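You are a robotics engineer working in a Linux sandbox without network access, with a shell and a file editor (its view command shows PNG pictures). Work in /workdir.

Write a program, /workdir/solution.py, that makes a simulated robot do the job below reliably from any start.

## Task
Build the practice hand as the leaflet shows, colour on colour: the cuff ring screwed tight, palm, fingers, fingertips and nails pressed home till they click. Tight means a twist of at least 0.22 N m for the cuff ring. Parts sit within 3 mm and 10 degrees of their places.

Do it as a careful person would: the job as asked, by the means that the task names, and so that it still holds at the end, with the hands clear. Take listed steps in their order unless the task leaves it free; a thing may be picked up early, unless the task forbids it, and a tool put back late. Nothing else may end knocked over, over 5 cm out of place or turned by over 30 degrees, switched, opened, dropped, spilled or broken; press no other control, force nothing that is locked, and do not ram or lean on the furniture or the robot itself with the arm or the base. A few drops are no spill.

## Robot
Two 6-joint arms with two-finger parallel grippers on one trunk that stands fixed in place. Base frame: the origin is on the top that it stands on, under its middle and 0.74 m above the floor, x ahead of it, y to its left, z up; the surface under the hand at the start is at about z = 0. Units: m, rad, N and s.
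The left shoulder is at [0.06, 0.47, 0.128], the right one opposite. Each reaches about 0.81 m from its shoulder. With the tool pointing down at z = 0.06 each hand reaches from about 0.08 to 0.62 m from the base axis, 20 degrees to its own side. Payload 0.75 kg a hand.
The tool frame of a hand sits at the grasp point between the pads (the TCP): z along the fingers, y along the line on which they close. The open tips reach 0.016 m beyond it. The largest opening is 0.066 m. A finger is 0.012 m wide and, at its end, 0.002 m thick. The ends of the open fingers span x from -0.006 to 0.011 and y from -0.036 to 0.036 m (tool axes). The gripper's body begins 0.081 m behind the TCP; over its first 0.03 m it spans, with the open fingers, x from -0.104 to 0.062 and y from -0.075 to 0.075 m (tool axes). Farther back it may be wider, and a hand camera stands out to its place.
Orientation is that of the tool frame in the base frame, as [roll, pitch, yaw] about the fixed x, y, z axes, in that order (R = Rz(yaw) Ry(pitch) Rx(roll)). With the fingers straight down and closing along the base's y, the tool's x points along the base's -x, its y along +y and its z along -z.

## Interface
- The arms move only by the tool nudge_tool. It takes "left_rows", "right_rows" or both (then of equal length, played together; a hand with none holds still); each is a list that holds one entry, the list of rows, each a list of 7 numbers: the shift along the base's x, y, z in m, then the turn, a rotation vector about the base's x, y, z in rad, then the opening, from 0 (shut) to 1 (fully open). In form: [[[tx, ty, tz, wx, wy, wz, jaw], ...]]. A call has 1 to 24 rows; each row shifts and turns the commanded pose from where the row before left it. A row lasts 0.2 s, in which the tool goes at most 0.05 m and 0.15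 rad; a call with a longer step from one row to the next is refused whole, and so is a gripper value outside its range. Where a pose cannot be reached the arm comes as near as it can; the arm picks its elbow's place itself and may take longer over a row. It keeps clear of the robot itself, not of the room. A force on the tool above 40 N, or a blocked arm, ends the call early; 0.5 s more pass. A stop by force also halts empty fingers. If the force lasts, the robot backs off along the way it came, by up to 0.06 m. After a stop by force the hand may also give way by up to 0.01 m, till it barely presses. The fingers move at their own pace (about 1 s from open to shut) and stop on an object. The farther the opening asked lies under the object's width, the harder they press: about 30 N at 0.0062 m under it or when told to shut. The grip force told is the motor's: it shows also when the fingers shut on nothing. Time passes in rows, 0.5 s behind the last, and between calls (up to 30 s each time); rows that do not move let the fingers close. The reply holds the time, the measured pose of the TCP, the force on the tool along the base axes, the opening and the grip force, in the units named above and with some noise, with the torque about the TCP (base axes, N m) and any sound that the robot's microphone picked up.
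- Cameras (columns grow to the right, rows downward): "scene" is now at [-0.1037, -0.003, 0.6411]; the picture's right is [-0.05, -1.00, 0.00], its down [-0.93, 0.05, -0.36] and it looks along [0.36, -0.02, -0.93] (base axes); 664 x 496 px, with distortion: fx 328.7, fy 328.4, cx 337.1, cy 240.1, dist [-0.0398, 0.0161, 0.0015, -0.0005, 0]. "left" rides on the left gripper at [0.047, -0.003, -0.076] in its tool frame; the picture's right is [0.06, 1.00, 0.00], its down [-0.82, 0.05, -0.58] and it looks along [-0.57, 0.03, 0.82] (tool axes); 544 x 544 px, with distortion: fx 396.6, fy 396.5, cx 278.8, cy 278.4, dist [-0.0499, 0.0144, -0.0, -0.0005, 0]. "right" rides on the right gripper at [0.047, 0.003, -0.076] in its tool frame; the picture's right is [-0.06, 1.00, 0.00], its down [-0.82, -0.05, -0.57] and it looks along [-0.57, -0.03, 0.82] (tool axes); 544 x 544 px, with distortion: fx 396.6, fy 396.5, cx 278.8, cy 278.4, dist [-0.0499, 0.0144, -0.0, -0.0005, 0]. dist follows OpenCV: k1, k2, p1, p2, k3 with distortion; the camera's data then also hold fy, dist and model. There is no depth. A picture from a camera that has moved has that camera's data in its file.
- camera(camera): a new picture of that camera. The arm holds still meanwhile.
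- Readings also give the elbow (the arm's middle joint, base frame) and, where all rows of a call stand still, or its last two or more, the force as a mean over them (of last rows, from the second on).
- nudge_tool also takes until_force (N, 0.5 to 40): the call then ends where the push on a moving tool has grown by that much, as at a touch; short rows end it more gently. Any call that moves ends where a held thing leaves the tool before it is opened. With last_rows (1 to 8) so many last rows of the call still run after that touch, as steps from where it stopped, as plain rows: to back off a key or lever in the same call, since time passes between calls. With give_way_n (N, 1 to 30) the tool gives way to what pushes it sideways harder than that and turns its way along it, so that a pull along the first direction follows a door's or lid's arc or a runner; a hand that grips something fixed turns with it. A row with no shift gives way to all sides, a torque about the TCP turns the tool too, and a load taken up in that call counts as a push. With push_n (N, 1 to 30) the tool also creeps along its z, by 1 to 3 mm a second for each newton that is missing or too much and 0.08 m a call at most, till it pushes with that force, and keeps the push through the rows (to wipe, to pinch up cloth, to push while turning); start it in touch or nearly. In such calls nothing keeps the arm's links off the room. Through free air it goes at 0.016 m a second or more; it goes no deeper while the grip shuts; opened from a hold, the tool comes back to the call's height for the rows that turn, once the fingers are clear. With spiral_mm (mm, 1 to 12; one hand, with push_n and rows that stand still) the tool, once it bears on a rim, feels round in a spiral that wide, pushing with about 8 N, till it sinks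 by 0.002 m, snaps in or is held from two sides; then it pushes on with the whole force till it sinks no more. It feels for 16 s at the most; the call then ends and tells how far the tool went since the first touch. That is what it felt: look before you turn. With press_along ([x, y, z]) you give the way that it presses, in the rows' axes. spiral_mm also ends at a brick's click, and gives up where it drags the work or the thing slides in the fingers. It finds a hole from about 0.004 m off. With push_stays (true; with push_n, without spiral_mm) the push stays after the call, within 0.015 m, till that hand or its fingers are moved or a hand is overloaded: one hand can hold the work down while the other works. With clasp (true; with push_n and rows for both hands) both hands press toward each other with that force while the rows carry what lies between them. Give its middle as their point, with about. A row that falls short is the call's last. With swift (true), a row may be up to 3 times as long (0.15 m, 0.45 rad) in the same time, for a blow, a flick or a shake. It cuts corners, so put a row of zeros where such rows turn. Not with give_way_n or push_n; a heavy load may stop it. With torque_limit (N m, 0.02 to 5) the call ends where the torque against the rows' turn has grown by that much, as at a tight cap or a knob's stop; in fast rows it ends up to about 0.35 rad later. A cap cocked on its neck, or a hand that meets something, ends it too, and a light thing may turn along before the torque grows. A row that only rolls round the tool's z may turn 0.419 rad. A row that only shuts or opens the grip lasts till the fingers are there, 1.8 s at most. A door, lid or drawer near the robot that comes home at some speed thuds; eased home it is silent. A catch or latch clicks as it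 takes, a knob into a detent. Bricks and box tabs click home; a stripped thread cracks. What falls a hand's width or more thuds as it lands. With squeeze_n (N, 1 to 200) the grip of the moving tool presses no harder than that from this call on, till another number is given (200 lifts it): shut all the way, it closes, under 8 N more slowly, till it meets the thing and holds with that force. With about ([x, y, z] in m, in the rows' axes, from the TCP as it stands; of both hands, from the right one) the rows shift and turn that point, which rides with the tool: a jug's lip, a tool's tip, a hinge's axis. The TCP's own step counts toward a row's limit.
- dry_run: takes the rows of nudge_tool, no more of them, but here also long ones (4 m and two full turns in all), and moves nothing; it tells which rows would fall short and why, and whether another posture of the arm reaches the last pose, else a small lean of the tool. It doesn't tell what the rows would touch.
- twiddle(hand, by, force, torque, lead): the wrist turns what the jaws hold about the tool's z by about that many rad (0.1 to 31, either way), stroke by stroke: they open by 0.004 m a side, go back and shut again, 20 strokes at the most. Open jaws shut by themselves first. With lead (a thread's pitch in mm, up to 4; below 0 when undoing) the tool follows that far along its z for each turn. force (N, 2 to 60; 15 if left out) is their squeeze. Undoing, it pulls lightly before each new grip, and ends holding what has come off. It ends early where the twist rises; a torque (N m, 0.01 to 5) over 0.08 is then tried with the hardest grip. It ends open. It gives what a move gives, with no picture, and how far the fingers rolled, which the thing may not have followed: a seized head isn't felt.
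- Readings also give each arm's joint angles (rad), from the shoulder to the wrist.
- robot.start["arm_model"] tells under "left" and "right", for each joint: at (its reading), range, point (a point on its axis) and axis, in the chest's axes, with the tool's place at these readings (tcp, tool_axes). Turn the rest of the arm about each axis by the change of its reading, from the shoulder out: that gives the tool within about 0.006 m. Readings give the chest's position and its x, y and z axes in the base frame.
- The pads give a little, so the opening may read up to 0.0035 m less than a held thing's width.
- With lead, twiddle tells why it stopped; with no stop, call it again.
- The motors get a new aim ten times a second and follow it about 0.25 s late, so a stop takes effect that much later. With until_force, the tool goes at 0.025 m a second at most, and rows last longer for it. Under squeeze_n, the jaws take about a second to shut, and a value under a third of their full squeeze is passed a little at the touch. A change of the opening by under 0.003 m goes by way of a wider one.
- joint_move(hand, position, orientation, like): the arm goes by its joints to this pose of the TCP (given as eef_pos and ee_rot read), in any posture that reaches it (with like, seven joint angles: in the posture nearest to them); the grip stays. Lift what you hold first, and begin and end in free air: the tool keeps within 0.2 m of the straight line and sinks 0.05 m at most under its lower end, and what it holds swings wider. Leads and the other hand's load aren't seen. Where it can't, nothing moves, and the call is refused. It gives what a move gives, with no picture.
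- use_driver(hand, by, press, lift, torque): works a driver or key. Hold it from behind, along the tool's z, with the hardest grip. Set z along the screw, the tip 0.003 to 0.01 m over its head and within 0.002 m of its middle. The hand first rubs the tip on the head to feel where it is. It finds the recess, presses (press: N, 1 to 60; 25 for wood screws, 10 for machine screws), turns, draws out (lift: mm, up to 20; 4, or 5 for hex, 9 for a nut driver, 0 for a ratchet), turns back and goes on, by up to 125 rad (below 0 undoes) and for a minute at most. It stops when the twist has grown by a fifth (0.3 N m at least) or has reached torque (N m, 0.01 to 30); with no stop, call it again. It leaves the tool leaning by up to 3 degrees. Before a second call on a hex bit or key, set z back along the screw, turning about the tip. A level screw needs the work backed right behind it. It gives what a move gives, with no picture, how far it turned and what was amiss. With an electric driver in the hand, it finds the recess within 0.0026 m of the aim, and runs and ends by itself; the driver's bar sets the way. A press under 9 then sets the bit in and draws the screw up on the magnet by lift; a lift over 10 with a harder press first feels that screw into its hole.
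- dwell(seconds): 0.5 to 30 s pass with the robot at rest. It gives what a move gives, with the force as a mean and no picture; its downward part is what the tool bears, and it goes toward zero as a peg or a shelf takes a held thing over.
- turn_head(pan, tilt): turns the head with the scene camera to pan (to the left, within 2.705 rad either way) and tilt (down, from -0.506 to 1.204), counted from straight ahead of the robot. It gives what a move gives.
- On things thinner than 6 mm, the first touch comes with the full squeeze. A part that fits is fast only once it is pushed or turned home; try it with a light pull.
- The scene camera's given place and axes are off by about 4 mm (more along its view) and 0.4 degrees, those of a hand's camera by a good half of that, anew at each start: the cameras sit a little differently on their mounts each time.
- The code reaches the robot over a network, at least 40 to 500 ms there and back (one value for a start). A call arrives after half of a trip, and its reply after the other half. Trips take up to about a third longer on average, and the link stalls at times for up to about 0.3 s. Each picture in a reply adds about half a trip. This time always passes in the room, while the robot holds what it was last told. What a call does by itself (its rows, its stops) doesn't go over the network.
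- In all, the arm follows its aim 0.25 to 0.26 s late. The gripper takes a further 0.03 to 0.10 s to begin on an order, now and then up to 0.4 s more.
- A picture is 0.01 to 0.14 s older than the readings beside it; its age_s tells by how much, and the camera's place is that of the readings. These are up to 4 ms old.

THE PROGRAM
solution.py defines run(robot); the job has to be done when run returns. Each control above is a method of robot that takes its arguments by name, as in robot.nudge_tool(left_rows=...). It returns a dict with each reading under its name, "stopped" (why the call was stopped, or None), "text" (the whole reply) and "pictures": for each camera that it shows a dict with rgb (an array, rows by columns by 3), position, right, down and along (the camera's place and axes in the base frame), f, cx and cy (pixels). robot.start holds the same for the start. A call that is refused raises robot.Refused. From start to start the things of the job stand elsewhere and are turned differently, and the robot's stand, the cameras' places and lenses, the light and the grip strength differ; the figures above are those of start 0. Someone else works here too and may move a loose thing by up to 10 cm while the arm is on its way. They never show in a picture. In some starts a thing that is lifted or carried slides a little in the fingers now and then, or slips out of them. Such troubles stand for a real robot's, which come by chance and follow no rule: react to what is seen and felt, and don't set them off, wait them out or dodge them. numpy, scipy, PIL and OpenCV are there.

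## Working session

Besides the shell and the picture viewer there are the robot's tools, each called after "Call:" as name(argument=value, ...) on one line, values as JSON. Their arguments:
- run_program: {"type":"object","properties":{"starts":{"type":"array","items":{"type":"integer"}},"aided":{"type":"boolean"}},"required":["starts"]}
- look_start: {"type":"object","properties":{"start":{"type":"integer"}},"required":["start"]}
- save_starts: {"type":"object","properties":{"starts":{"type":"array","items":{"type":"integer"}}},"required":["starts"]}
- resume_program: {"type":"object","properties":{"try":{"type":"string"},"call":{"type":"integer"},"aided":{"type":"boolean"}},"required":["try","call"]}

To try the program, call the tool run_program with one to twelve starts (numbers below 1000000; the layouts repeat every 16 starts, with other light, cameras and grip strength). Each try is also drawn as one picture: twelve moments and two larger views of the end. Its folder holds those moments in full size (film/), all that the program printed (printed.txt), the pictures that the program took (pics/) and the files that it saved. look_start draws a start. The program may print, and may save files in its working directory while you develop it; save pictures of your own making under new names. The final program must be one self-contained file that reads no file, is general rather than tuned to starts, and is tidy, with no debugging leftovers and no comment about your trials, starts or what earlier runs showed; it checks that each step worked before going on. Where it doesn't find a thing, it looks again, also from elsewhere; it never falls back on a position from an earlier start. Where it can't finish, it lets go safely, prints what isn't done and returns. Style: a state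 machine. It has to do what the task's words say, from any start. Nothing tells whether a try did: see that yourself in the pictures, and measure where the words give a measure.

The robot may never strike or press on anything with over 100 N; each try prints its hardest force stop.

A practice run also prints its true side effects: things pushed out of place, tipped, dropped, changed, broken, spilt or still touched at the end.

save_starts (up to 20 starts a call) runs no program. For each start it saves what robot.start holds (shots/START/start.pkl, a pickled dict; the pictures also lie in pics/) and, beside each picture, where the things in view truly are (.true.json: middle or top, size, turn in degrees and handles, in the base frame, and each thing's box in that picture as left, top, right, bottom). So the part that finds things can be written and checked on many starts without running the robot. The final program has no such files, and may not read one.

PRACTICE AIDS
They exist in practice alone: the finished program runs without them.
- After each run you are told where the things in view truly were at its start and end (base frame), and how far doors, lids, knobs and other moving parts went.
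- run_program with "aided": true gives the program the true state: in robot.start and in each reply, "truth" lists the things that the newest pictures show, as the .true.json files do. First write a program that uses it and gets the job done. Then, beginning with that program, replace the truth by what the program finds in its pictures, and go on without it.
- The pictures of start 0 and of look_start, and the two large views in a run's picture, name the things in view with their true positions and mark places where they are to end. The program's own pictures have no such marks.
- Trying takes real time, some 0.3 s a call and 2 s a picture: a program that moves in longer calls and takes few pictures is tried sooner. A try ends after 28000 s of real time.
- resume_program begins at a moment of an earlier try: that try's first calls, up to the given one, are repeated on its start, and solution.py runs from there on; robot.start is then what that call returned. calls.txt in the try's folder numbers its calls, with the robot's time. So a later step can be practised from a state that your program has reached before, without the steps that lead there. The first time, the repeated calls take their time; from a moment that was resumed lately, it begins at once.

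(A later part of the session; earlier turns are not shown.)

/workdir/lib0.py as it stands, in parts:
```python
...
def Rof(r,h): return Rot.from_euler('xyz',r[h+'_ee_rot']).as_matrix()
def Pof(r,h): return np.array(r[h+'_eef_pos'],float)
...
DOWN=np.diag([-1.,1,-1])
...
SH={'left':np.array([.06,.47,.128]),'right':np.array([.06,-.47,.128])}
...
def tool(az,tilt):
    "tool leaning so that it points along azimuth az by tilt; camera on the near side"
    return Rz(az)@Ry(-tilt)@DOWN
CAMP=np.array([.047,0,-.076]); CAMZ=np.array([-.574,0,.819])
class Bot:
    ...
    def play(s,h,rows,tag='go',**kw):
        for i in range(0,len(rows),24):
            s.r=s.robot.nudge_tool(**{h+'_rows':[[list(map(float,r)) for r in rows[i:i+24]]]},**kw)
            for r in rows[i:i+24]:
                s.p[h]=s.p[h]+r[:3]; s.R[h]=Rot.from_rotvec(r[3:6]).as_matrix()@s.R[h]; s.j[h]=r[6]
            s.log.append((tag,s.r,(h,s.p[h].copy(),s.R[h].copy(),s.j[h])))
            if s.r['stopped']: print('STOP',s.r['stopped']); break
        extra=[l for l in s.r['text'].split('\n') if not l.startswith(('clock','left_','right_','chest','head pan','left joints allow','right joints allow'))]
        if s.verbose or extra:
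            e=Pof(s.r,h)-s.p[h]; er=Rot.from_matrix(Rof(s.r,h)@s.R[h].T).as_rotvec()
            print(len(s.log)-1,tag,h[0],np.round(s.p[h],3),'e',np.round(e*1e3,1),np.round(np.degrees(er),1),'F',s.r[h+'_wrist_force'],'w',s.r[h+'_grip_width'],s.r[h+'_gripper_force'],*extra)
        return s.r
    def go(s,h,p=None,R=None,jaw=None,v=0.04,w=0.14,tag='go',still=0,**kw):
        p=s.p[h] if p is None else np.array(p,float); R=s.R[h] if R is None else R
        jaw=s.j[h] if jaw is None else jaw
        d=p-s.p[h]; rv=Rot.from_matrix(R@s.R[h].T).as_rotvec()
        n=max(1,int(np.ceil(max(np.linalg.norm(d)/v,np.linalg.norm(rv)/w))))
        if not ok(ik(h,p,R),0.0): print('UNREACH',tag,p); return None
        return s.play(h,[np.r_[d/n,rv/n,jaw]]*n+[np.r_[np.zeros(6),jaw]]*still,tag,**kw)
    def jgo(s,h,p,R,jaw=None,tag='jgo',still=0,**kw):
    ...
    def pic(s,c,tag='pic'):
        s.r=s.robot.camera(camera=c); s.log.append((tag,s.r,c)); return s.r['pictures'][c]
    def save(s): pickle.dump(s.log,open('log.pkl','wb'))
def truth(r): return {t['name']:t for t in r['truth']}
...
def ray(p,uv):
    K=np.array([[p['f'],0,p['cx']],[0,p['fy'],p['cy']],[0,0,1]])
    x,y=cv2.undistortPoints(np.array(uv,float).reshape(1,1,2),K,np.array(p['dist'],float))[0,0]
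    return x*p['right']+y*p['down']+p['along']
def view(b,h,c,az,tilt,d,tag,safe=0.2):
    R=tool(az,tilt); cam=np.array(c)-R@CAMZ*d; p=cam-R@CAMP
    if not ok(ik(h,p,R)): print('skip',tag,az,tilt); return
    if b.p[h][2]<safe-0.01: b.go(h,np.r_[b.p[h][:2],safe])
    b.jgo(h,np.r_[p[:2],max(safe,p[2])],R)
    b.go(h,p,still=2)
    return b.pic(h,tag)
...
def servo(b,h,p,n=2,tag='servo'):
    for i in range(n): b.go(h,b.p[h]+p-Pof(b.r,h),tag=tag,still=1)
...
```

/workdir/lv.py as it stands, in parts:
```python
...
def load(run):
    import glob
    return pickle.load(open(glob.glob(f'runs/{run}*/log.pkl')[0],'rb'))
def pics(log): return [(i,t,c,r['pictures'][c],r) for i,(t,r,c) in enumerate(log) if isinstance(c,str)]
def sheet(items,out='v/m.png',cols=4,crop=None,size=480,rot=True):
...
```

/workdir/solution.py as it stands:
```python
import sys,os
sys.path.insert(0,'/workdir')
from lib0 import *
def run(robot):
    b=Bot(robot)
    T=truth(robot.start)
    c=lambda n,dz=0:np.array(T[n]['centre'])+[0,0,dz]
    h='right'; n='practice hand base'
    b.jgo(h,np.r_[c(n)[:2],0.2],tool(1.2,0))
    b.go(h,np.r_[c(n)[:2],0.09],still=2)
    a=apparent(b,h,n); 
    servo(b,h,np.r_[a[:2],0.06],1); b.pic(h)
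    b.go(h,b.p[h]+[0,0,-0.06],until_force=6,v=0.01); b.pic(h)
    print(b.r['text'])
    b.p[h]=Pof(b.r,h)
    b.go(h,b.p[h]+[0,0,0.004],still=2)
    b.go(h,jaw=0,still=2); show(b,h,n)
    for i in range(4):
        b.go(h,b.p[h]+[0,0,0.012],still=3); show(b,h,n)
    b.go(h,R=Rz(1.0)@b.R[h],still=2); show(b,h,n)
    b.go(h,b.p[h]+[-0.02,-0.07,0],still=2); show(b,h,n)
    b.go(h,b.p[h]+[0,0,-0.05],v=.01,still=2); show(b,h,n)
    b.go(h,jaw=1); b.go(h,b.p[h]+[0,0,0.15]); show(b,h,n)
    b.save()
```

```bash
cd /workdir; python3 -c "
from lv import *
L=load('004')
for i,t,c,p,r in pics(L)[:3]+pics(L)[16:18]:
    print(i,t,[(x['name'][:14],x.get('box'),[k for k in x if k not in('name','centre','size','yaw','tilt','foot_top_z','box')]) for x in r['truth']])
S={}
for i,t,c,p,r in pics(L):
    for x in r['truth']: S[x['name']]=x['size']
print(S)
"; ls runs/004_start8/pics | head; cat runs/004_start8/pics/003*.json | head -c 600
```

```text
2 base [('practice hand ', None, []), ('wrist piece', None, []), ('cuff ring', None, []), ('palm piece', None, []), ('red-banded fin', None, []), ('red-banded fin', None, []), ('red nail tip', None, []), ('yellow-banded ', None, []), ('yellow-banded ', None, []), ('green-banded f', None, []), ('green-banded f', None, []), ('blue-banded fi', None, []), ('blue-banded fi', None, []), ('purple-banded ', None, []), ('purple-banded ', None, []), ('nail board', None, [])]
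6 base [('practice hand ', None, []), ('wrist piece', None, []), ('cuff ring', None, []), ('palm piece', None, []), ('red-banded fin', None, []), ('red-banded fin', None, []), ('red nail tip', None, []), ('yellow-banded ', None, []), ('yellow-banded ', None, []), ('green-banded f', None, []), ('green-banded f', None, []), ('blue-banded fi', None, []), ('blue-banded fi', None, []), ('purple-banded ', None, []), ('purple-banded ', None, []), ('nail board', None, [])]
10 base [('practice hand ', None, []), ('wrist piece', None, []), ('cuff ring', None, []), ('palm piece', None, []), ('red-banded fin', None, []), ('red-banded fin', None, []), ('red nail tip', None, []), ('yellow-banded ', None, []), ('yellow-banded ', None, []), ('green-banded f', None, []), ('green-banded f', None, []), ('blue-banded fi', None, []), ('blue-banded fi', None, []), ('purple-banded ', None, []), ('purple-banded ', None, []), ('nail board', None, [])]
67 red-banded finger [('practice hand ', None, []), ('wrist piece', None, []), ('cuff ring', None, []), ('palm piece', None, []), ('red-banded fin', None, []), ('red-banded fin', None, []), ('red nail tip', None, []), ('yellow-banded ', None, []), ('yellow-banded ', None, []), ('green-banded f', None, []), ('green-banded f', None, []), ('blue-banded fi', None, []), ('blue-banded fi', None, []), ('purple-banded ', None, []), ('purple-banded ', None, []), ('finger board', None, [])]
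71 red-banded finger [('practice hand ', None, []), ('wrist piece', None, []), ('cuff ring', None, []), ('palm piece', None, []), ('red-banded fin', None, []), ('red-banded fin', None, []), ('red nail tip', None, []), ('yellow-banded ', None, []), ('yellow-banded ', None, []), ('yellow nail ti', None, []), ('green-banded f', None, []), ('green-banded f', None, []), ('green nail tip', None, []), ('blue-banded fi', None, []), ('blue-banded fi', None, []), ('blue nail tip', None, [])]
{'practice hand base': [0.12, 0.12, 0.038], 'wrist piece': [0.049, 0.049, 0.049], 'cuff ring': [0.058, 0.058, 0.015], 'palm piece': [0.123, 0.032, 0.109], 'red-banded finger': [0.026, 0.021, 0.037], 'red-banded fingertip': [0.02, 0.02, 0.036], 'red nail tip': [0.017, 0.007, 0.036], 'yellow-banded finger': [0.022, 0.018, 0.049], 'yellow-banded fingertip': [0.018, 0.017, 0.04], 'green-banded finger': [0.02, 0.019, 0.054], 'green-banded fingertip': [0.018, 0.018, 0.043], 'blue-banded finger': [0.02, 0.018, 0.051], 'blue-banded fingertip': [0.017, 0.017, 0.041], 'purple-banded finger': [0.022, 0.016, 0.04], 'purple-banded fingertip': [0.016, 0.016, 0.036], 'nail board': [0.25, 0.11, 0.02], 'blue nail tip': [0.014, 0.006, 0.036], 'green nail tip': [0.015, 0.006, 0.036], 'yellow nail tip': [0.014, 0.006, 0.036], 'finger board': [0.25, 0.11, 0.017]}
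000_left.json
000_left.png
000_right.json
000_right.png
000_scene.json
000_scene.png
002_right.json
002_right.png
007_right.json
007_right.pngcat: 'runs/004_start8/pics/003*.json': No such file or directory
```

```bash
cd /workdir; sed -i 's/    a=apparent(b,h,n); /    a=c(n)/' solution.py
```

```text
(no output)
```

Call:
run_program(starts=[8], aided=true)

```text
start 8: the program crashed; ended at 9 s after 6 calls; force stops 0; side effects: none; picture: runs/006_start8/film.png
truly, at the start (base frame, m): practice hand base middle [0.211, 0.017, 0.019], turned 8.0 degrees; wrist piece middle [0.059, 0.199, 0.025], turned -80.0 degrees; cuff ring middle [0.075, -0.132, 0.008], turned -136.0 degrees; palm piece middle [0.331, -0.139, 0.055], turned -2.0 degrees; red-banded finger middle [0.119, 0.254, 0.019], turned -90.0 degrees; red-banded fingertip middle [0.189, 0.464, 0.018], turned 10.0 degrees; red nail tip middle [0.236, -0.224, 0.03], turned -57.0 degrees; yellow-banded finger middle [0.318, 0.435, 0.025], turned 70.0 degrees; yellow-banded fingertip middle [0.162, 0.347, 0.02], turned -74.0 degrees; green-banded finger middle [0.353, 0.049, 0.027], turned 158.0 degrees; green-banded fingertip middle [0.263, 0.289, 0.032], turned -130.0 degrees; blue-banded finger middle [0.257, 0.126, 0.026], turned 134.0 degrees; blue-banded fingertip middle [0.098, 0.026, 0.021], turned 69.0 degrees; purple-banded finger middle [0.339, 0.185, 0.02], turned -165.0 degrees; purple-banded fingertip middle [0.249, 0.376, 0.028], turned -143.0 degrees; finger board middle [0.247, 0.285, 0.009], turned -90.0 degrees
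truly, at the end (base frame, m): practice hand base middle [0.211, 0.017, 0.019], turned 8.0 degrees; wrist piece middle [0.059, 0.199, 0.025], turned -80.0 degrees; cuff ring middle [0.075, -0.132, 0.008], turned -136.0 degrees; palm piece middle [0.331, -0.139, 0.055], turned -2.0 degrees; red-banded finger middle [0.119, 0.254, 0.019], turned -90.0 degrees; red-banded fingertip middle [0.189, 0.464, 0.018], turned 10.0 degrees; red nail tip middle [0.236, -0.224, 0.03], turned -57.0 degrees; yellow-banded finger middle [0.318, 0.435, 0.025], turned 70.0 degrees; yellow-banded fingertip middle [0.162, 0.347, 0.02], turned -74.0 degrees; green-banded finger middle [0.353, 0.049, 0.027], turned 158.0 degrees; green-banded fingertip middle [0.263, 0.289, 0.032], turned -130.0 degrees; blue-banded finger middle [0.257, 0.126, 0.026], turned 134.0 degrees; blue-banded fingertip middle [0.098, 0.026, 0.021], turned 69.0 degrees; purple-banded finger middle [0.339, 0.185, 0.02], turned -165.0 degrees; purple-banded fingertip middle [0.249, 0.376, 0.028], turned -143.0 degrees; nail board middle [0.268, -0.203, 0.01], turned -57.0 degrees
1 jgo r [0.211 0.017 0.2  ] e [-1.8 -0.8 -1.9] [-0.3  0.1  0. ] F [-3.8, -11.1, -3.9] w 0.066 0.1
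2 go r [0.211 0.017 0.09 ] e [-1.   0.6 -0.3] [ 0.4 -0.1 -0.1] F [0.5, 2.1, 2.5] w 0.066 0.0
3 servo r [0.212 0.016 0.06 ] e [-2.4 -0.1  1. ] [ 0.4 -0.1  0. ] F [0.2, 2.0, 1.7] w 0.066 0.1
STOP stopped in row 4 (right hand): the force on the tool changed by as much as was asked; the commanded pose now lies on the row's line, as far along as the tool got
5 go r [0.212 0.016 0.   ] e [-2.2 -0.3 33.8] [ 0.6 -0.1  0.3] F [-0.3, -0.2, 0.8] w 0.066 0.1 stopped in row 4 (right hand): the force on the tool changed by as much as was asked; the commanded pose now lies on the row's line, as far along as the tool got
taken
Traceback (most recent call last):
  File "solution.py", line 15, in run
    b.p[h]=Pof(b.r,h)
           ~~~^^^^^^^
  File "/workdir/lib0.py", line 5, in Pof
    def Pof(r,h): return np.array(r[h+'_eef_pos'],float)
                                  ~^^^^^^^^^^^^^^
KeyError: 'right_eef_pos'
```

```bash
cd /workdir; python3 - <<'E'
s=open('lib0.py').read()
s=s.replace("s.r=s.robot.camera(camera=c); s.log.append((tag,s.r,c)); return s.r['pictures'][c]","s.r={**s.r,**s.robot.camera(camera=c)}; s.log.append((tag,s.r,c)); return s.r['pictures'][c]")
open('lib0.py','w').write(s)
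E
sed -i '/print(b.r/d' solution.py
```

```text
(no output)
```

Call:
run_program(starts=[8], aided=true)

```text
start 8: the program ran to its end; ended at 27 s after 26 calls; force stops 2, the hardest at 52 N; side effects: none; picture: runs/007_start8/film.png
truly, at the start (base frame, m): practice hand base middle [0.211, 0.017, 0.019], turned 8.0 degrees; wrist piece middle [0.059, 0.199, 0.025], turned -80.0 degrees; cuff ring middle [0.075, -0.132, 0.008], turned -136.0 degrees; palm piece middle [0.331, -0.139, 0.055], turned -2.0 degrees; red-banded finger middle [0.119, 0.254, 0.019], turned -90.0 degrees; red-banded fingertip middle [0.189, 0.464, 0.018], turned 10.0 degrees; red nail tip middle [0.236, -0.224, 0.03], turned -57.0 degrees; yellow-banded finger middle [0.318, 0.435, 0.025], turned 70.0 degrees; yellow-banded fingertip middle [0.162, 0.347, 0.02], turned -74.0 degrees; green-banded finger middle [0.353, 0.049, 0.027], turned 158.0 degrees; green-banded fingertip middle [0.263, 0.289, 0.032], turned -130.0 degrees; blue-banded finger middle [0.257, 0.126, 0.026], turned 134.0 degrees; blue-banded fingertip middle [0.098, 0.026, 0.021], turned 69.0 degrees; purple-banded finger middle [0.339, 0.185, 0.02], turned -165.0 degrees; purple-banded fingertip middle [0.249, 0.376, 0.028], turned -143.0 degrees; finger board middle [0.247, 0.285, 0.009], turned -90.0 degrees
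truly, at the end (base frame, m): practice hand base middle [0.193, -0.02, 0.019], turned 70.0 degrees; wrist piece middle [0.059, 0.199, 0.025], turned -80.0 degrees; cuff ring middle [0.075, -0.132, 0.008], turned -136.0 degrees; palm piece middle [0.331, -0.139, 0.055], turned -2.0 degrees; red-banded finger middle [0.119, 0.254, 0.019], turned -90.0 degrees; red-banded fingertip middle [0.189, 0.464, 0.018], turned 10.0 degrees; red nail tip middle [0.236, -0.224, 0.03], turned -57.0 degrees; yellow-banded finger middle [0.318, 0.435, 0.025], turned 70.0 degrees; yellow-banded fingertip middle [0.162, 0.347, 0.02], turned -74.0 degrees; green-banded finger middle [0.353, 0.049, 0.027], turned 158.0 degrees; green-banded fingertip middle [0.263, 0.289, 0.032], turned -130.0 degrees; blue-banded finger middle [0.257, 0.126, 0.026], turned 134.0 degrees; blue-banded fingertip middle [0.098, 0.026, 0.021], turned 69.0 degrees; purple-banded finger middle [0.339, 0.185, 0.02], turned -165.0 degrees; purple-banded fingertip middle [0.249, 0.376, 0.028], turned -143.0 degrees; finger board middle [0.247, 0.285, 0.009], turned -90.0 degrees
e [-2.3 -0.6 33.8] [ 0.6 -0.1  0.4] F [-0.4, -0.2, 0.8] w 0.066 0.1 stopped in row 4 (right hand): the force on the tool changed by as much as was asked; the commanded pose now lies on the row's line, as far along as the tool got
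7 go r [0.21  0.016 0.038] e [-0.7 -1.7 -3.9] [0.  0.1 0.3] F [-0.7, -3.1, -1.8] w 0.066 0.2
8 go r [0.21  0.016 0.038] e [ 4.2 -3.3 -4. ] [-0.  -0.3  0. ] F [1.6, -1.2, 0.3] w 0.0484 31.1
   TRUE ([0.211, 0.017, 0.019], 8.0, 0)
10 go r [0.21  0.016 0.05 ] e [  1.3  -8.  -15.2] [-1.5  0.5 -0.4] F [-2.0, -6.2, -9.4] w 0.0484 30.4
   TRUE ([0.208, 0.012, 0.019], 8.0, 0)
12 go r [0.21  0.016 0.062] e [ -0.2 -10.2 -24.2] [-2.5  0.7 -0.2] F [-0.3, -4.5, -15.6] w 0.0484 31.0
   TRUE ([0.206, 0.009, 0.022], 8.0, 1)
14 go r [0.21  0.016 0.074] e [ -0.1  -9.  -27.7] [-3.   0.9 -0.2] F [-0.6, -3.5, -16.3] w 0.0484 31.1
   TRUE ([0.206, 0.01, 0.031], 8.0, 2)
16 go r [0.21  0.016 0.086] e [ -0.5  -9.4 -33.8] [-3.6  1.1 -0.2] F [0.6, 1.2, -16.7] w 0.0484 30.9
   TRUE ([0.206, 0.01, 0.036], 8.0, 2)
18 go r [0.21  0.016 0.086] e [ -4.3  -5.6 -24.6] [-3.   2.5 -0.1] F [-1.0, -0.9, -14.5] w 0.0484 30.9
   TRUE ([0.204, 0.014, 0.046], 65.0, 3)
STOP stopped in row 3 (right hand): the force on the tool passed its limit at 40 N (the readings are from after the stop); the commanded pose is now the measured one
20 go r [ 0.19  -0.054  0.086] e [  6.1  29.8 -49.7] [-5.5  3.3  0. ] F [-4.7, -14.5, 1.2] w 0.048 29.5 stops so far: 1, the hardest at 40 N stopped in row 3 (right hand): the force on the tool passed its limit at 40 N (the readings are from after the stop); the commanded pose is now the measured one
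   TRUE ([0.193, -0.02, 0.019], 70.0, 0)
STOP stopped in row 5 (right hand): the force on the tool passed its limit at 52 N (the readings are from after the stop); the commanded pose is now the measured one
22 go r [ 0.19  -0.054  0.036] e [ 5.9 30.3 -1.1] [-5.   3.2 -0.2] F [-1.1, -1.1, -0.7] w 0.0484 30.6 stops so far: 2, the hardest at 52 N stopped in row 5 (right hand): the force on the tool passed its limit at 52 N (the readings are from after the stop); the commanded pose is now the measured one
   TRUE ([0.193, -0.02, 0.019], 70.0, 0)
24 go r [ 0.19  -0.054  0.036] e [ 4.9 31.1 -0.3] [-4.7  3.3 -0.2] F [1.1, 1.3, 1.0] w 0.066 0.1 stops so far: 2, the hardest at 52 N
25 go r [ 0.19  -0.054  0.186] e [  5.3  32.2 -11.6] [-6.3  3.7  0.1] F [-0.5, 0.0, -2.0] w 0.066 0.1 stops so far: 2, the hardest at 52 N
   TRUE ([0.193, -0.02, 0.019], 70.0, 0)
```

```bash
cd /workdir
python3 - <<'E'
from lv import *
P={p[0]:p[3]['rgb'] for p in pics(load('004'))}
def cr(i,x,y,r): 
    im=P[i][::-1,::-1]; x=int(x*544/420);y=int(y*544/420); return (str(i),np.ascontiguousarray(im[y-r:y+r,x-r:x+r]))
sheet([cr(2,168,258,45),cr(6,212,235,75),cr(10,195,220,45),cr(46,210,218,45),cr(54,220,130,60),cr(54,140,330,40),cr(30,224,228,60),cr(34,205,222,60),cr(34,262,318,75),cr(38,168,298,75),cr(42,265,295,60),cr(26,208,222,45)],cols=4,size=400,rot=False)
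E
```

```text
(no output)
```

View /workdir/v/m.png

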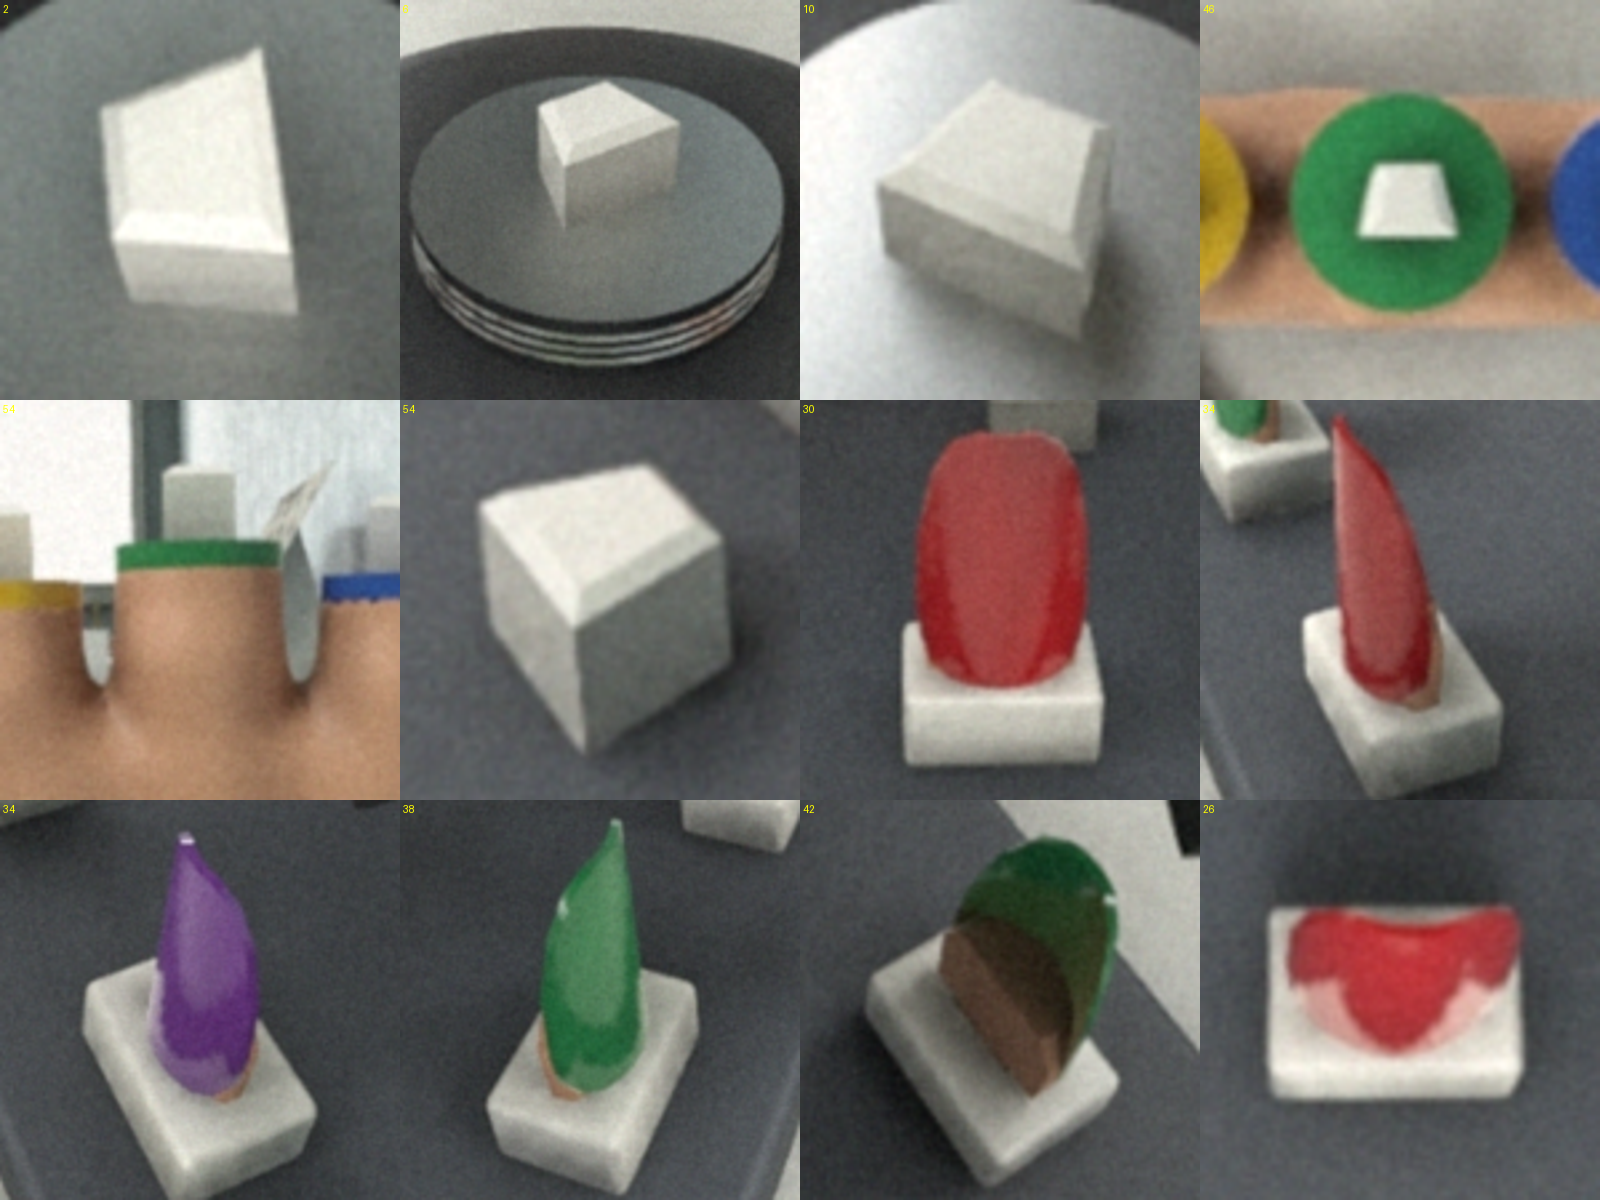

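```bash
cd /workdir; cat >> lib0.py <<'E'
def proj(p,X):
    X=np.atleast_2d(X)-p['position']; z=X@p['along']; x=X@p['right']/z; y=X@p['down']/z; r=x*x+y*y; k=1+p['dist'][0]*r+p['dist'][1]*r*r
    return np.c_[p['cx']+p['f']*x*k,p['cy']+p['fy']*y*k]
def blob(b,h,c,tag='look'):
    p=b.pic(h,tag); im=cv2.GaussianBlur(p['rgb'],(0,0),1).astype(float)+8
    l=np.log(im); m=(l.max(2)-l.min(2)>0.3)&(im.max(2)>50)
    n,lab,st,ce=cv2.connectedComponentsWithStats(m.astype(np.uint8)); uv=proj(p,c)[0]
    k=min((i for i in range(1,n) if st[i,4]>150),key=lambda i:np.linalg.norm(ce[i]-uv))
    d=ray(p,st[k,:2]+st[k,2:4]/2); a=p['position']+d*(c[2]-p['position'][2])/d[2]; print('apparent-true',np.round((a-c)*1e3,1)); return a
def lookat(b,h,c,az,tilt,d,tag):
    R=tool(az,tilt); p=np.array(c)-R@CAMZ*d-R@CAMP
    if b.jgo(h,p,R,still=2): return b.pic(h,tag)
E
cat > solution.py <<'E'
import sys,os
sys.path.insert(0,'/workdir')
from lib0 import *
def pick(b,h,c,az,z,jaw,hover=0.035):
    b.jgo(h,np.r_[c[:2],0.17],tool(az,0),jaw=jaw)
    b.go(h,np.r_[c[:2],z+hover],still=2)
    a=blob(b,h,c); servo(b,h,np.r_[a[:2],z+hover*.6],2); a=blob(b,h,c); servo(b,h,np.r_[a[:2],z],2); b.pic(h,'pre')
    b.go(h,jaw=0); b.pic(h,'held'); b.go(h,b.p[h]+[0,0,0.15]); b.pic(h,'held')
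def run(robot):
    b=Bot(robot); b.verbose=False
    T=truth(robot.start)
    c=lambda n,dz=0:np.array(T[n]['centre'])+[0,0,dz]
    pick(b,'right',c('red nail tip',0.004),np.radians(-57),0.05,0.4); print(b.r['right_grip_width'])
    P=np.array([0.25,-0.06,0.2])
    for az in np.radians([0,45,90,135,180,-90]):
        b.jgo('right',P,tool(az,0),still=1)
        if az==0: lookat(b,'left',P+[0,0,-0.01],-1.2,0.95,0.16,'nailside')
        else: b.pic('left','nailside')
    lookat(b,'left',P+[0,0,0.07],-1.2,0.95,0.3,'grip')
    for az in np.radians([-70,20,110]):
        b.jgo('right',P,tool(az,0),still=1); b.pic('left','grip')
    b.jgo('right',[0.3,-0.35,0.25],DOWN)
    pick(b,'left',c('blue-banded finger'),np.radians(-46),0.044,0.6); print(b.r['left_grip_width'])
    P=np.array([0.2,0.08,0.25])
    b.jgo('left',P,tool(-1.57,1.57),still=2)
    lookat(b,'right',P+[0,-0.044,0],1.57,0.96,0.14,'under')
    lookat(b,'right',P+[0,-0.044,0],1.2,0.7,0.14,'under')
    b.save()
E
```

```text
(no output)
```

Call:
run_program(starts=[8], aided=true)

```text
start 8: the program ran to its end; ended at 68 s after 54 calls; force stops 0; side effects: hand thumb nail is still touched; hand ring finger is still touched; picture: runs/008_start8/film.png
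truly, at the start (base frame, m): practice hand base middle [0.211, 0.017, 0.019], turned 8.0 degrees; wrist piece middle [0.059, 0.199, 0.025], turned -80.0 degrees; cuff ring middle [0.075, -0.132, 0.008], turned -136.0 degrees; palm piece middle [0.331, -0.139, 0.055], turned -2.0 degrees; red-banded finger middle [0.119, 0.254, 0.019], turned -90.0 degrees; red-banded fingertip middle [0.189, 0.464, 0.018], turned 10.0 degrees; red nail tip middle [0.236, -0.224, 0.03], turned -57.0 degrees; yellow-banded finger middle [0.318, 0.435, 0.025], turned 70.0 degrees; yellow-banded fingertip middle [0.162, 0.347, 0.02], turned -74.0 degrees; green-banded finger middle [0.353, 0.049, 0.027], turned 158.0 degrees; green-banded fingertip middle [0.263, 0.289, 0.032], turned -130.0 degrees; blue-banded finger middle [0.257, 0.126, 0.026], turned 134.0 degrees; blue-banded fingertip middle [0.098, 0.026, 0.021], turned 69.0 degrees; purple-banded finger middle [0.339, 0.185, 0.02], turned -165.0 degrees; purple-banded fingertip middle [0.249, 0.376, 0.028], turned -143.0 degrees; finger board middle [0.247, 0.285, 0.009], turned -90.0 degrees
truly, at the end (base frame, m): practice hand base middle [0.211, 0.017, 0.019], turned 8.0 degrees; wrist piece middle [0.059, 0.199, 0.025], turned -80.0 degrees; cuff ring middle [0.075, -0.132, 0.008], turned -136.0 degrees; palm piece middle [0.331, -0.139, 0.055], turned -2.0 degrees; red-banded finger middle [0.119, 0.254, 0.019], turned -90.0 degrees; red-banded fingertip middle [0.189, 0.464, 0.018], turned 10.0 degrees; red nail tip middle [0.116, 0.025, 0.242], turned 161.0 degrees; yellow-banded finger middle [0.318, 0.435, 0.025], turned 70.0 degrees; yellow-banded fingertip middle [0.162, 0.347, 0.02], turned -74.0 degrees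; green-banded finger middle [0.353, 0.049, 0.027], turned 158.0 degrees; green-banded fingertip middle [0.263, 0.289, 0.032], turned -130.0 degrees; green nail tip middle [0.206, -0.188, 0.03], turned -56.0 degrees; blue-banded finger middle [0.246, 0.082, 0.243], turned 70.0 degrees; blue-banded fingertip middle [0.098, 0.026, 0.021], turned 69.0 degrees; purple-banded finger middle [0.339, 0.185, 0.02], turned -165.0 degrees; purple-banded fingertip middle [0.249, 0.376, 0.028], turned -143.0 degrees
apparent-true [-2.6 -5.5  0. ]
apparent-true [-1.7 -6.   0. ]
0.0037
STOP stopped in row 17 (right hand): the arm was blocked (hand on the other arm); the commanded pose is now the measured one
25 jgo r [ 0.25 -0.06  0.2 ] e [-67.7  21.2  -2.8] [ 1.1  1.6 90.1] F [-0.9, -1.3, -1.0] w 0.0037 30.9 stops so far: 1 stopped in row 17 (right hand): the arm was blocked (hand on the other arm); the commanded pose is now the measured one
27 jgo l [0.174 0.137 0.267] e [53.  21.6  1.8] [-1.6  3.5  8.9] F [1.4, -4.0, 1.0] w 0.066 0.1 stops so far: 1
29 jgo r [ 0.25 -0.06  0.2 ] e [-63.6  22.8  -5.5] [ 0.3  0.2 90.3] F [1.8, 6.4, 1.5] w 0.0037 31.0 stops so far: 1
31 jgo r [ 0.25 -0.06  0.2 ] e [-68.3  20.1  -1.9] [ 0.6  2.4 90.3] F [-2.5, -6.7, -2.5] w 0.0037 30.8 stops so far: 1
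33 jgo r [ 0.25 -0.06  0.2 ] e [-65.3  20.1  -2.2] [-2.   2.8 89.9] F [-1.1, -3.4, -1.4] w 0.0037 31.2 stops so far: 1
35 jgo r [ 0.3  -0.35  0.25] e [-64.4  24.8   5.9] [ 1.6  1.7 91.1] F [2.4, 2.4, 3.0] w 0.0037 30.5 stops so far: 1
36 jgo l [0.257 0.126 0.17 ] e [50.5 25.7  1.7] [ 3.4 -4.2  7.6] F [-2.9, 4.9, -2.9] w 0.04 0.0 stops so far: 1
37 go l [0.257 0.126 0.079] e [51.3 23.8  7.3] [ 2.8 -4.4  7.7] F [1.0, -1.4, 2.8] w 0.04 0.0 stops so far: 1
apparent-true [-1.8  0.4 -0. ]
39 servo l [0.204 0.103 0.058] e [52.3 23.5  5.9] [ 2.9 -4.5  8. ] F [0.8, -1.1, 1.4] w 0.04 0.1 stops so far: 1
40 servo l [0.203 0.103 0.059] e [53.3 23.8  4. ] [ 3.  -4.5  8. ] F [0.7, -2.0, 1.8] w 0.04 0.1 stops so far: 1
apparent-true [-0.3  4.5 -0. ]
42 servo l [0.203 0.107 0.04 ] e [51.1 22.9  6.7] [ 2.9 -4.5  7.7] F [0.7, -0.9, 2.9] w 0.04 0.1 stops so far: 1
43 servo l [0.206 0.108 0.037] e [50.8 22.4  6.7] [ 2.9 -4.5  8. ] F [-1.2, 0.3, 2.3] w 0.04 0.0 stops so far: 1
45 go l [0.206 0.108 0.037] e [51.2 22.9  6.5] [ 2.9 -4.3  8.3] F [0.5, -0.9, 5.7] w 0.0158 30.4 stops so far: 1
47 go l [0.206 0.108 0.187] e [51.1 24.5 -8.8] [ 4.7 -3.6  8.5] F [0.0, 0.5, -3.2] w 0.0158 30.8 stops so far: 1
0.0158
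50 jgo l [0.2  0.08 0.25] e [53.6 22.9 -0.9] [-0.2  9.4  5. ] F [3.5, -4.3, -0.7] w 0.0158 30.9 stops so far: 1
51 jgo r [ 0.2   -0.015  0.245] e [-65.6  17.7  -4.4] [ -2.  -71.8  53.8] F [-2.0, -5.5, -2.0] w 0.0037 31.4 stops so far: 1
53 jgo r [ 0.182 -0.011  0.258] e [-64.9  19.2  -5.6] [-22.6 -51.7  71.3] F [1.4, -7.2, -3.0] w 0.0037 31.2 stops so far: 1
```

```bash
cd /workdir; python3 lv.py 008 -t pre,held,nailside,grip -s 400 -c 5; ls runs/008_start8/film
```

```text
16
00_0s.png
01_5s.png
02_11s.png
03_17s.png
04_23s.png
05_29s.png
06_43s.png
07_48s.png
08_54s.png
09_60s.png
10_65s.png
11_68s.png
```

View /workdir/v/m.png

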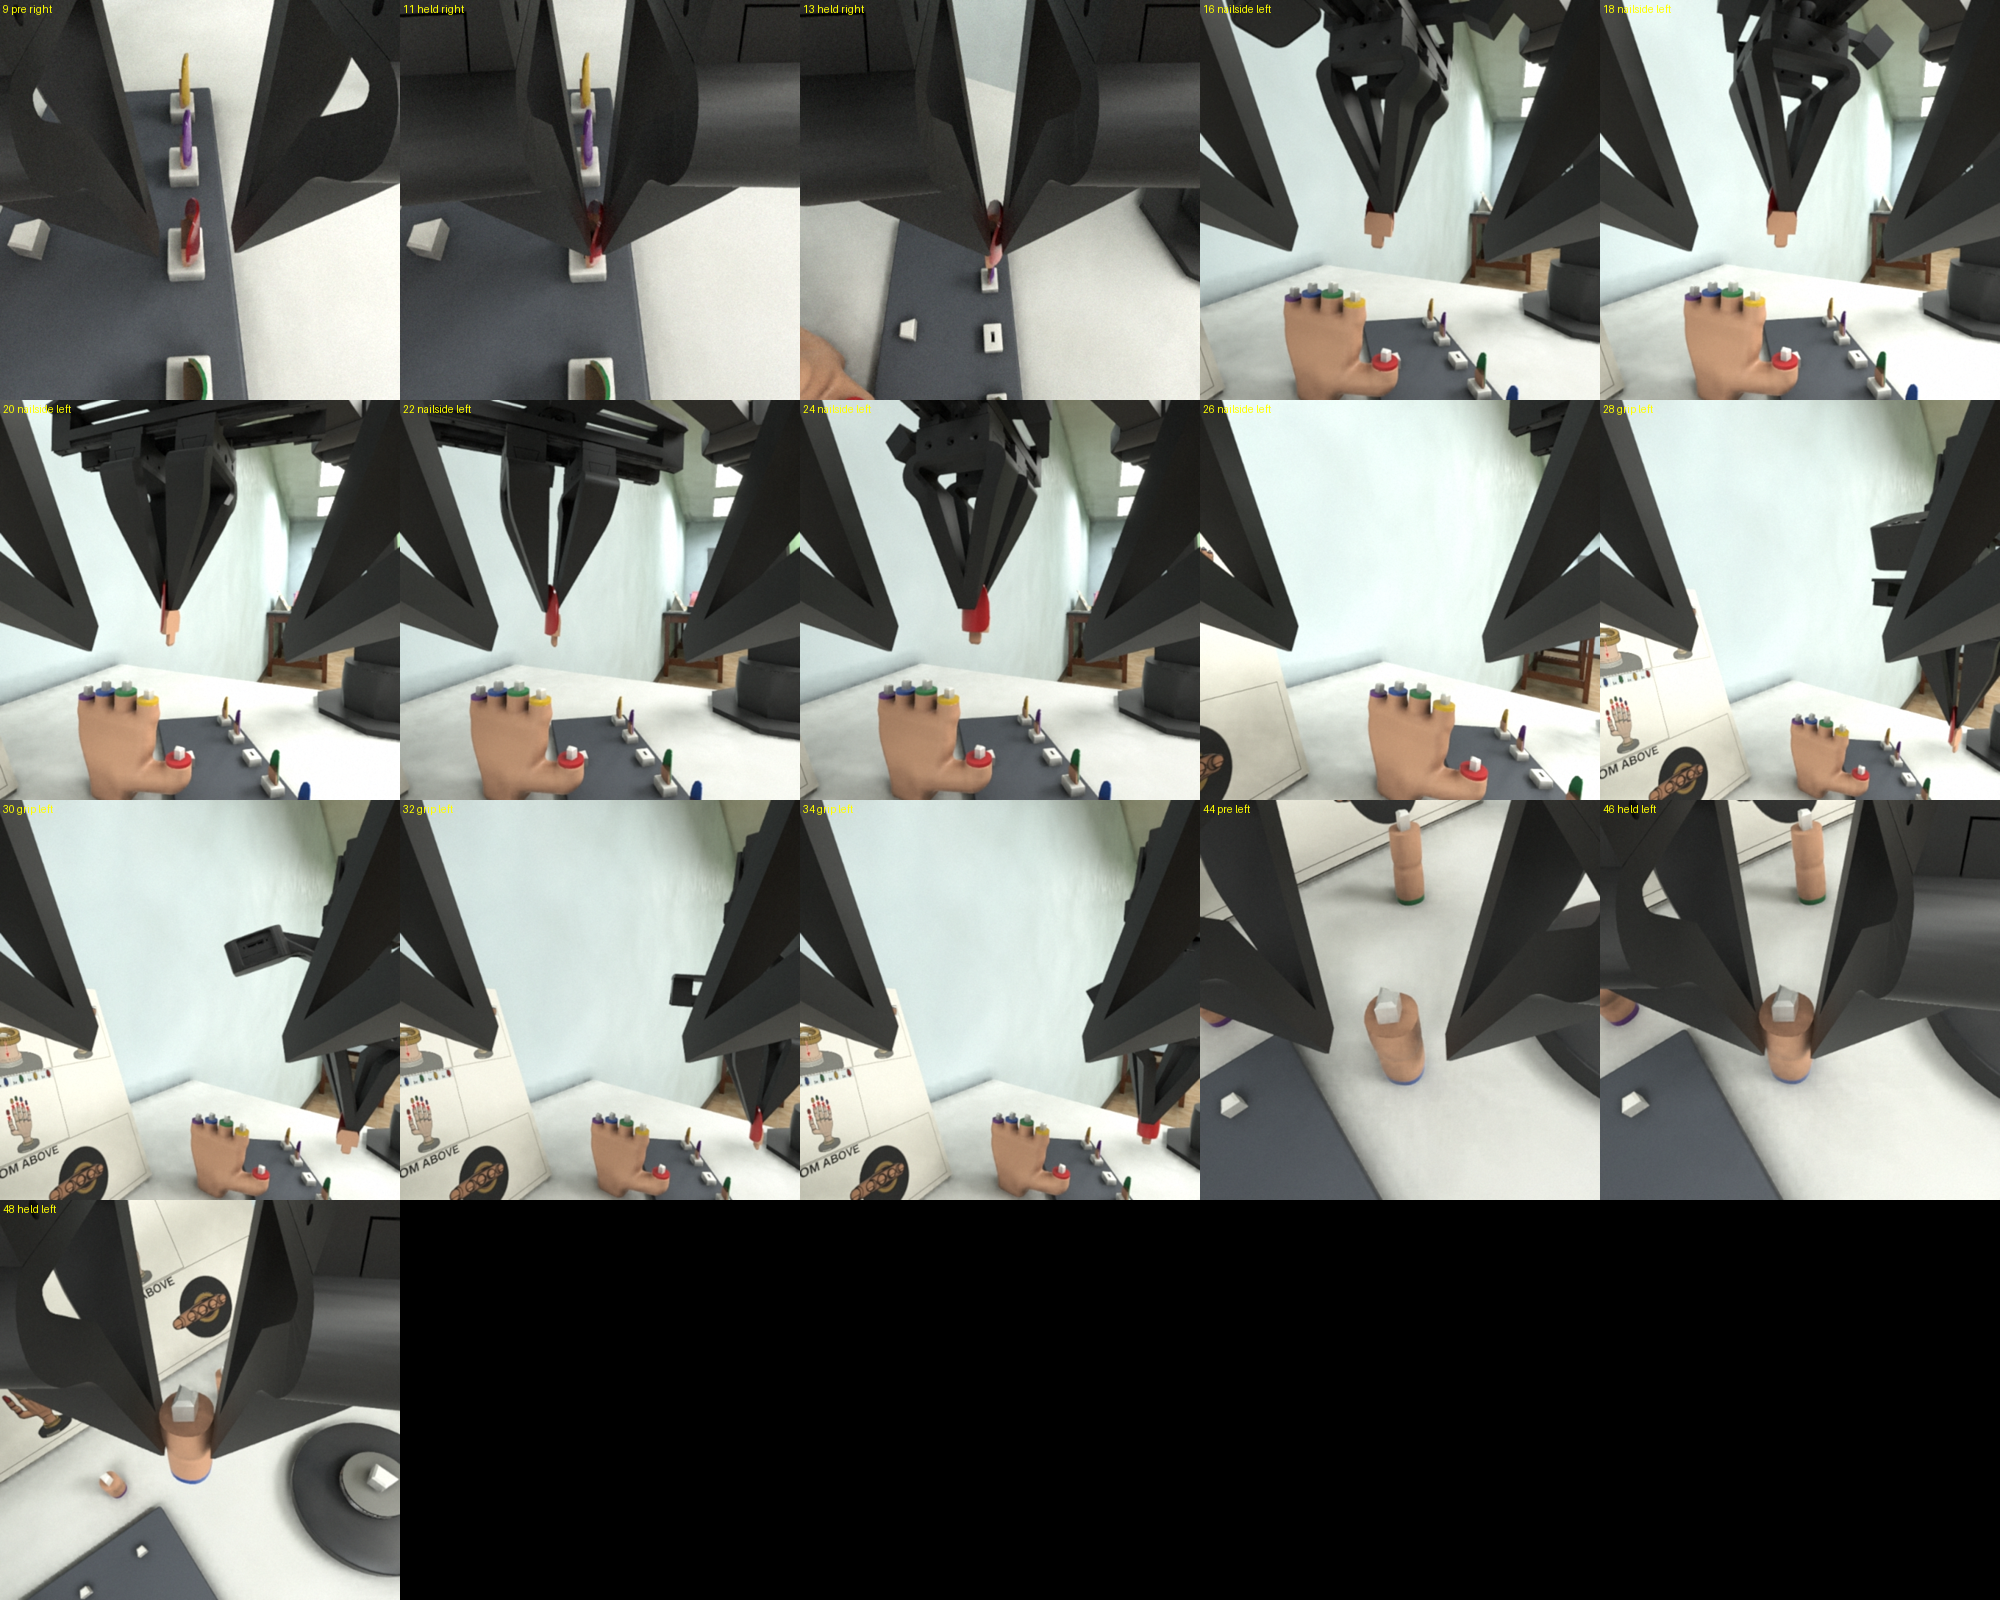

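View /workdir/runs/008_start8/film.png

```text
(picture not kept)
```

```bash
cd /workdir
python3 - <<'E'
s=open('lib0.py').read()
s=s.replace("            if s.r['stopped']: print('STOP',s.r['stopped']); break\n","            if s.r['stopped'] or 'out of reach' in s.r['text']: s.p[h]=Pof(s.r,h); s.R[h]=Rof(s.r,h); break\n")
open('lib0.py','w').write(s)
E
cat > solution.py <<'E'
import sys,os
sys.path.insert(0,'/workdir')
from lib0 import *
def run(robot):
    b=Bot(robot); b.verbose=False
    T=truth(robot.start)
    c=lambda n,dz=0:np.array(T[n]['centre'])+[0,0,dz]
    def V(h,n,az,tilt,d,dz,safe=0.14):
        R=tool(az,tilt); p=c(n,dz)-R@CAMZ*d-R@CAMP
        for X,rad in ((p,.2),(p-R[:,2]*.1,.24),(p-R[:,2]*.2,.2)):
            if np.linalg.norm((X-SH[h])[:2])<rad or np.linalg.norm(X[:2])<0.11: return
            if X[0]>0.42 and -0.1<X[1]<0.33: return
        if view(b,h,c(n,dz),az,tilt,d,n,safe): T.update(truth(b.r))
    b.jgo('right',[0.3,-0.45,0.25],DOWN)
    first=T['practice hand base']['yaw']==8
    names=[n for n in T if 'banded' in n]+['wrist piece'] if first else ['red-banded fingertip','yellow-banded fingertip','yellow-banded finger','wrist piece']
    for n in names:
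        d=c(n)-SH['left']; a=np.arctan2(d[1],d[0])
        V('left',n,a,-0.5,0.135,0.015)
        for k in (-2.5,-1.65,-.8,0,.8,1.65,2.5): V('left',n,a+k,0.45,0.15,0.012)
    b.go('left',np.r_[b.p['left'][:2],0.22]); b.jgo('left',[0.3,0.45,0.25],DOWN)
    if first:
        n='palm piece'
        for az,t in [(1.57,0),(0.8,0.3),(0,0.3),(0,0),(2.3,0.3),(3.0,0.2),(-0.8,0.1),(-1.5,0)]: V('right',n,az,t,0.21,0.025,0.22)
        for n in ['practice hand base']:
            for az,t in [(1.57,0.55),(0.9,0.4),(2.6,0.2),(0,0.3)]: V('right',n,az,t,0.17,0.01,0.22)
    else:
        for n in ['green nail tip','yellow nail tip']:
            for az,t in [(0,0.5),(0,0),(1.57,0.4),(1.57,0),(0.8,0.4),(-0.8,0.4),(2.4,0.3),(3.0,0.2),(-1.5,0.2)]: V('right',n,az,t,0.145,0.005,0.22)
        for az,t in [(0,0.5),(1.57,0.5),(1,-.5)]: V('right','cuff ring',az,t,0.15,0.0,0.22)
    b.save()
E
```

```text
(no output)
```

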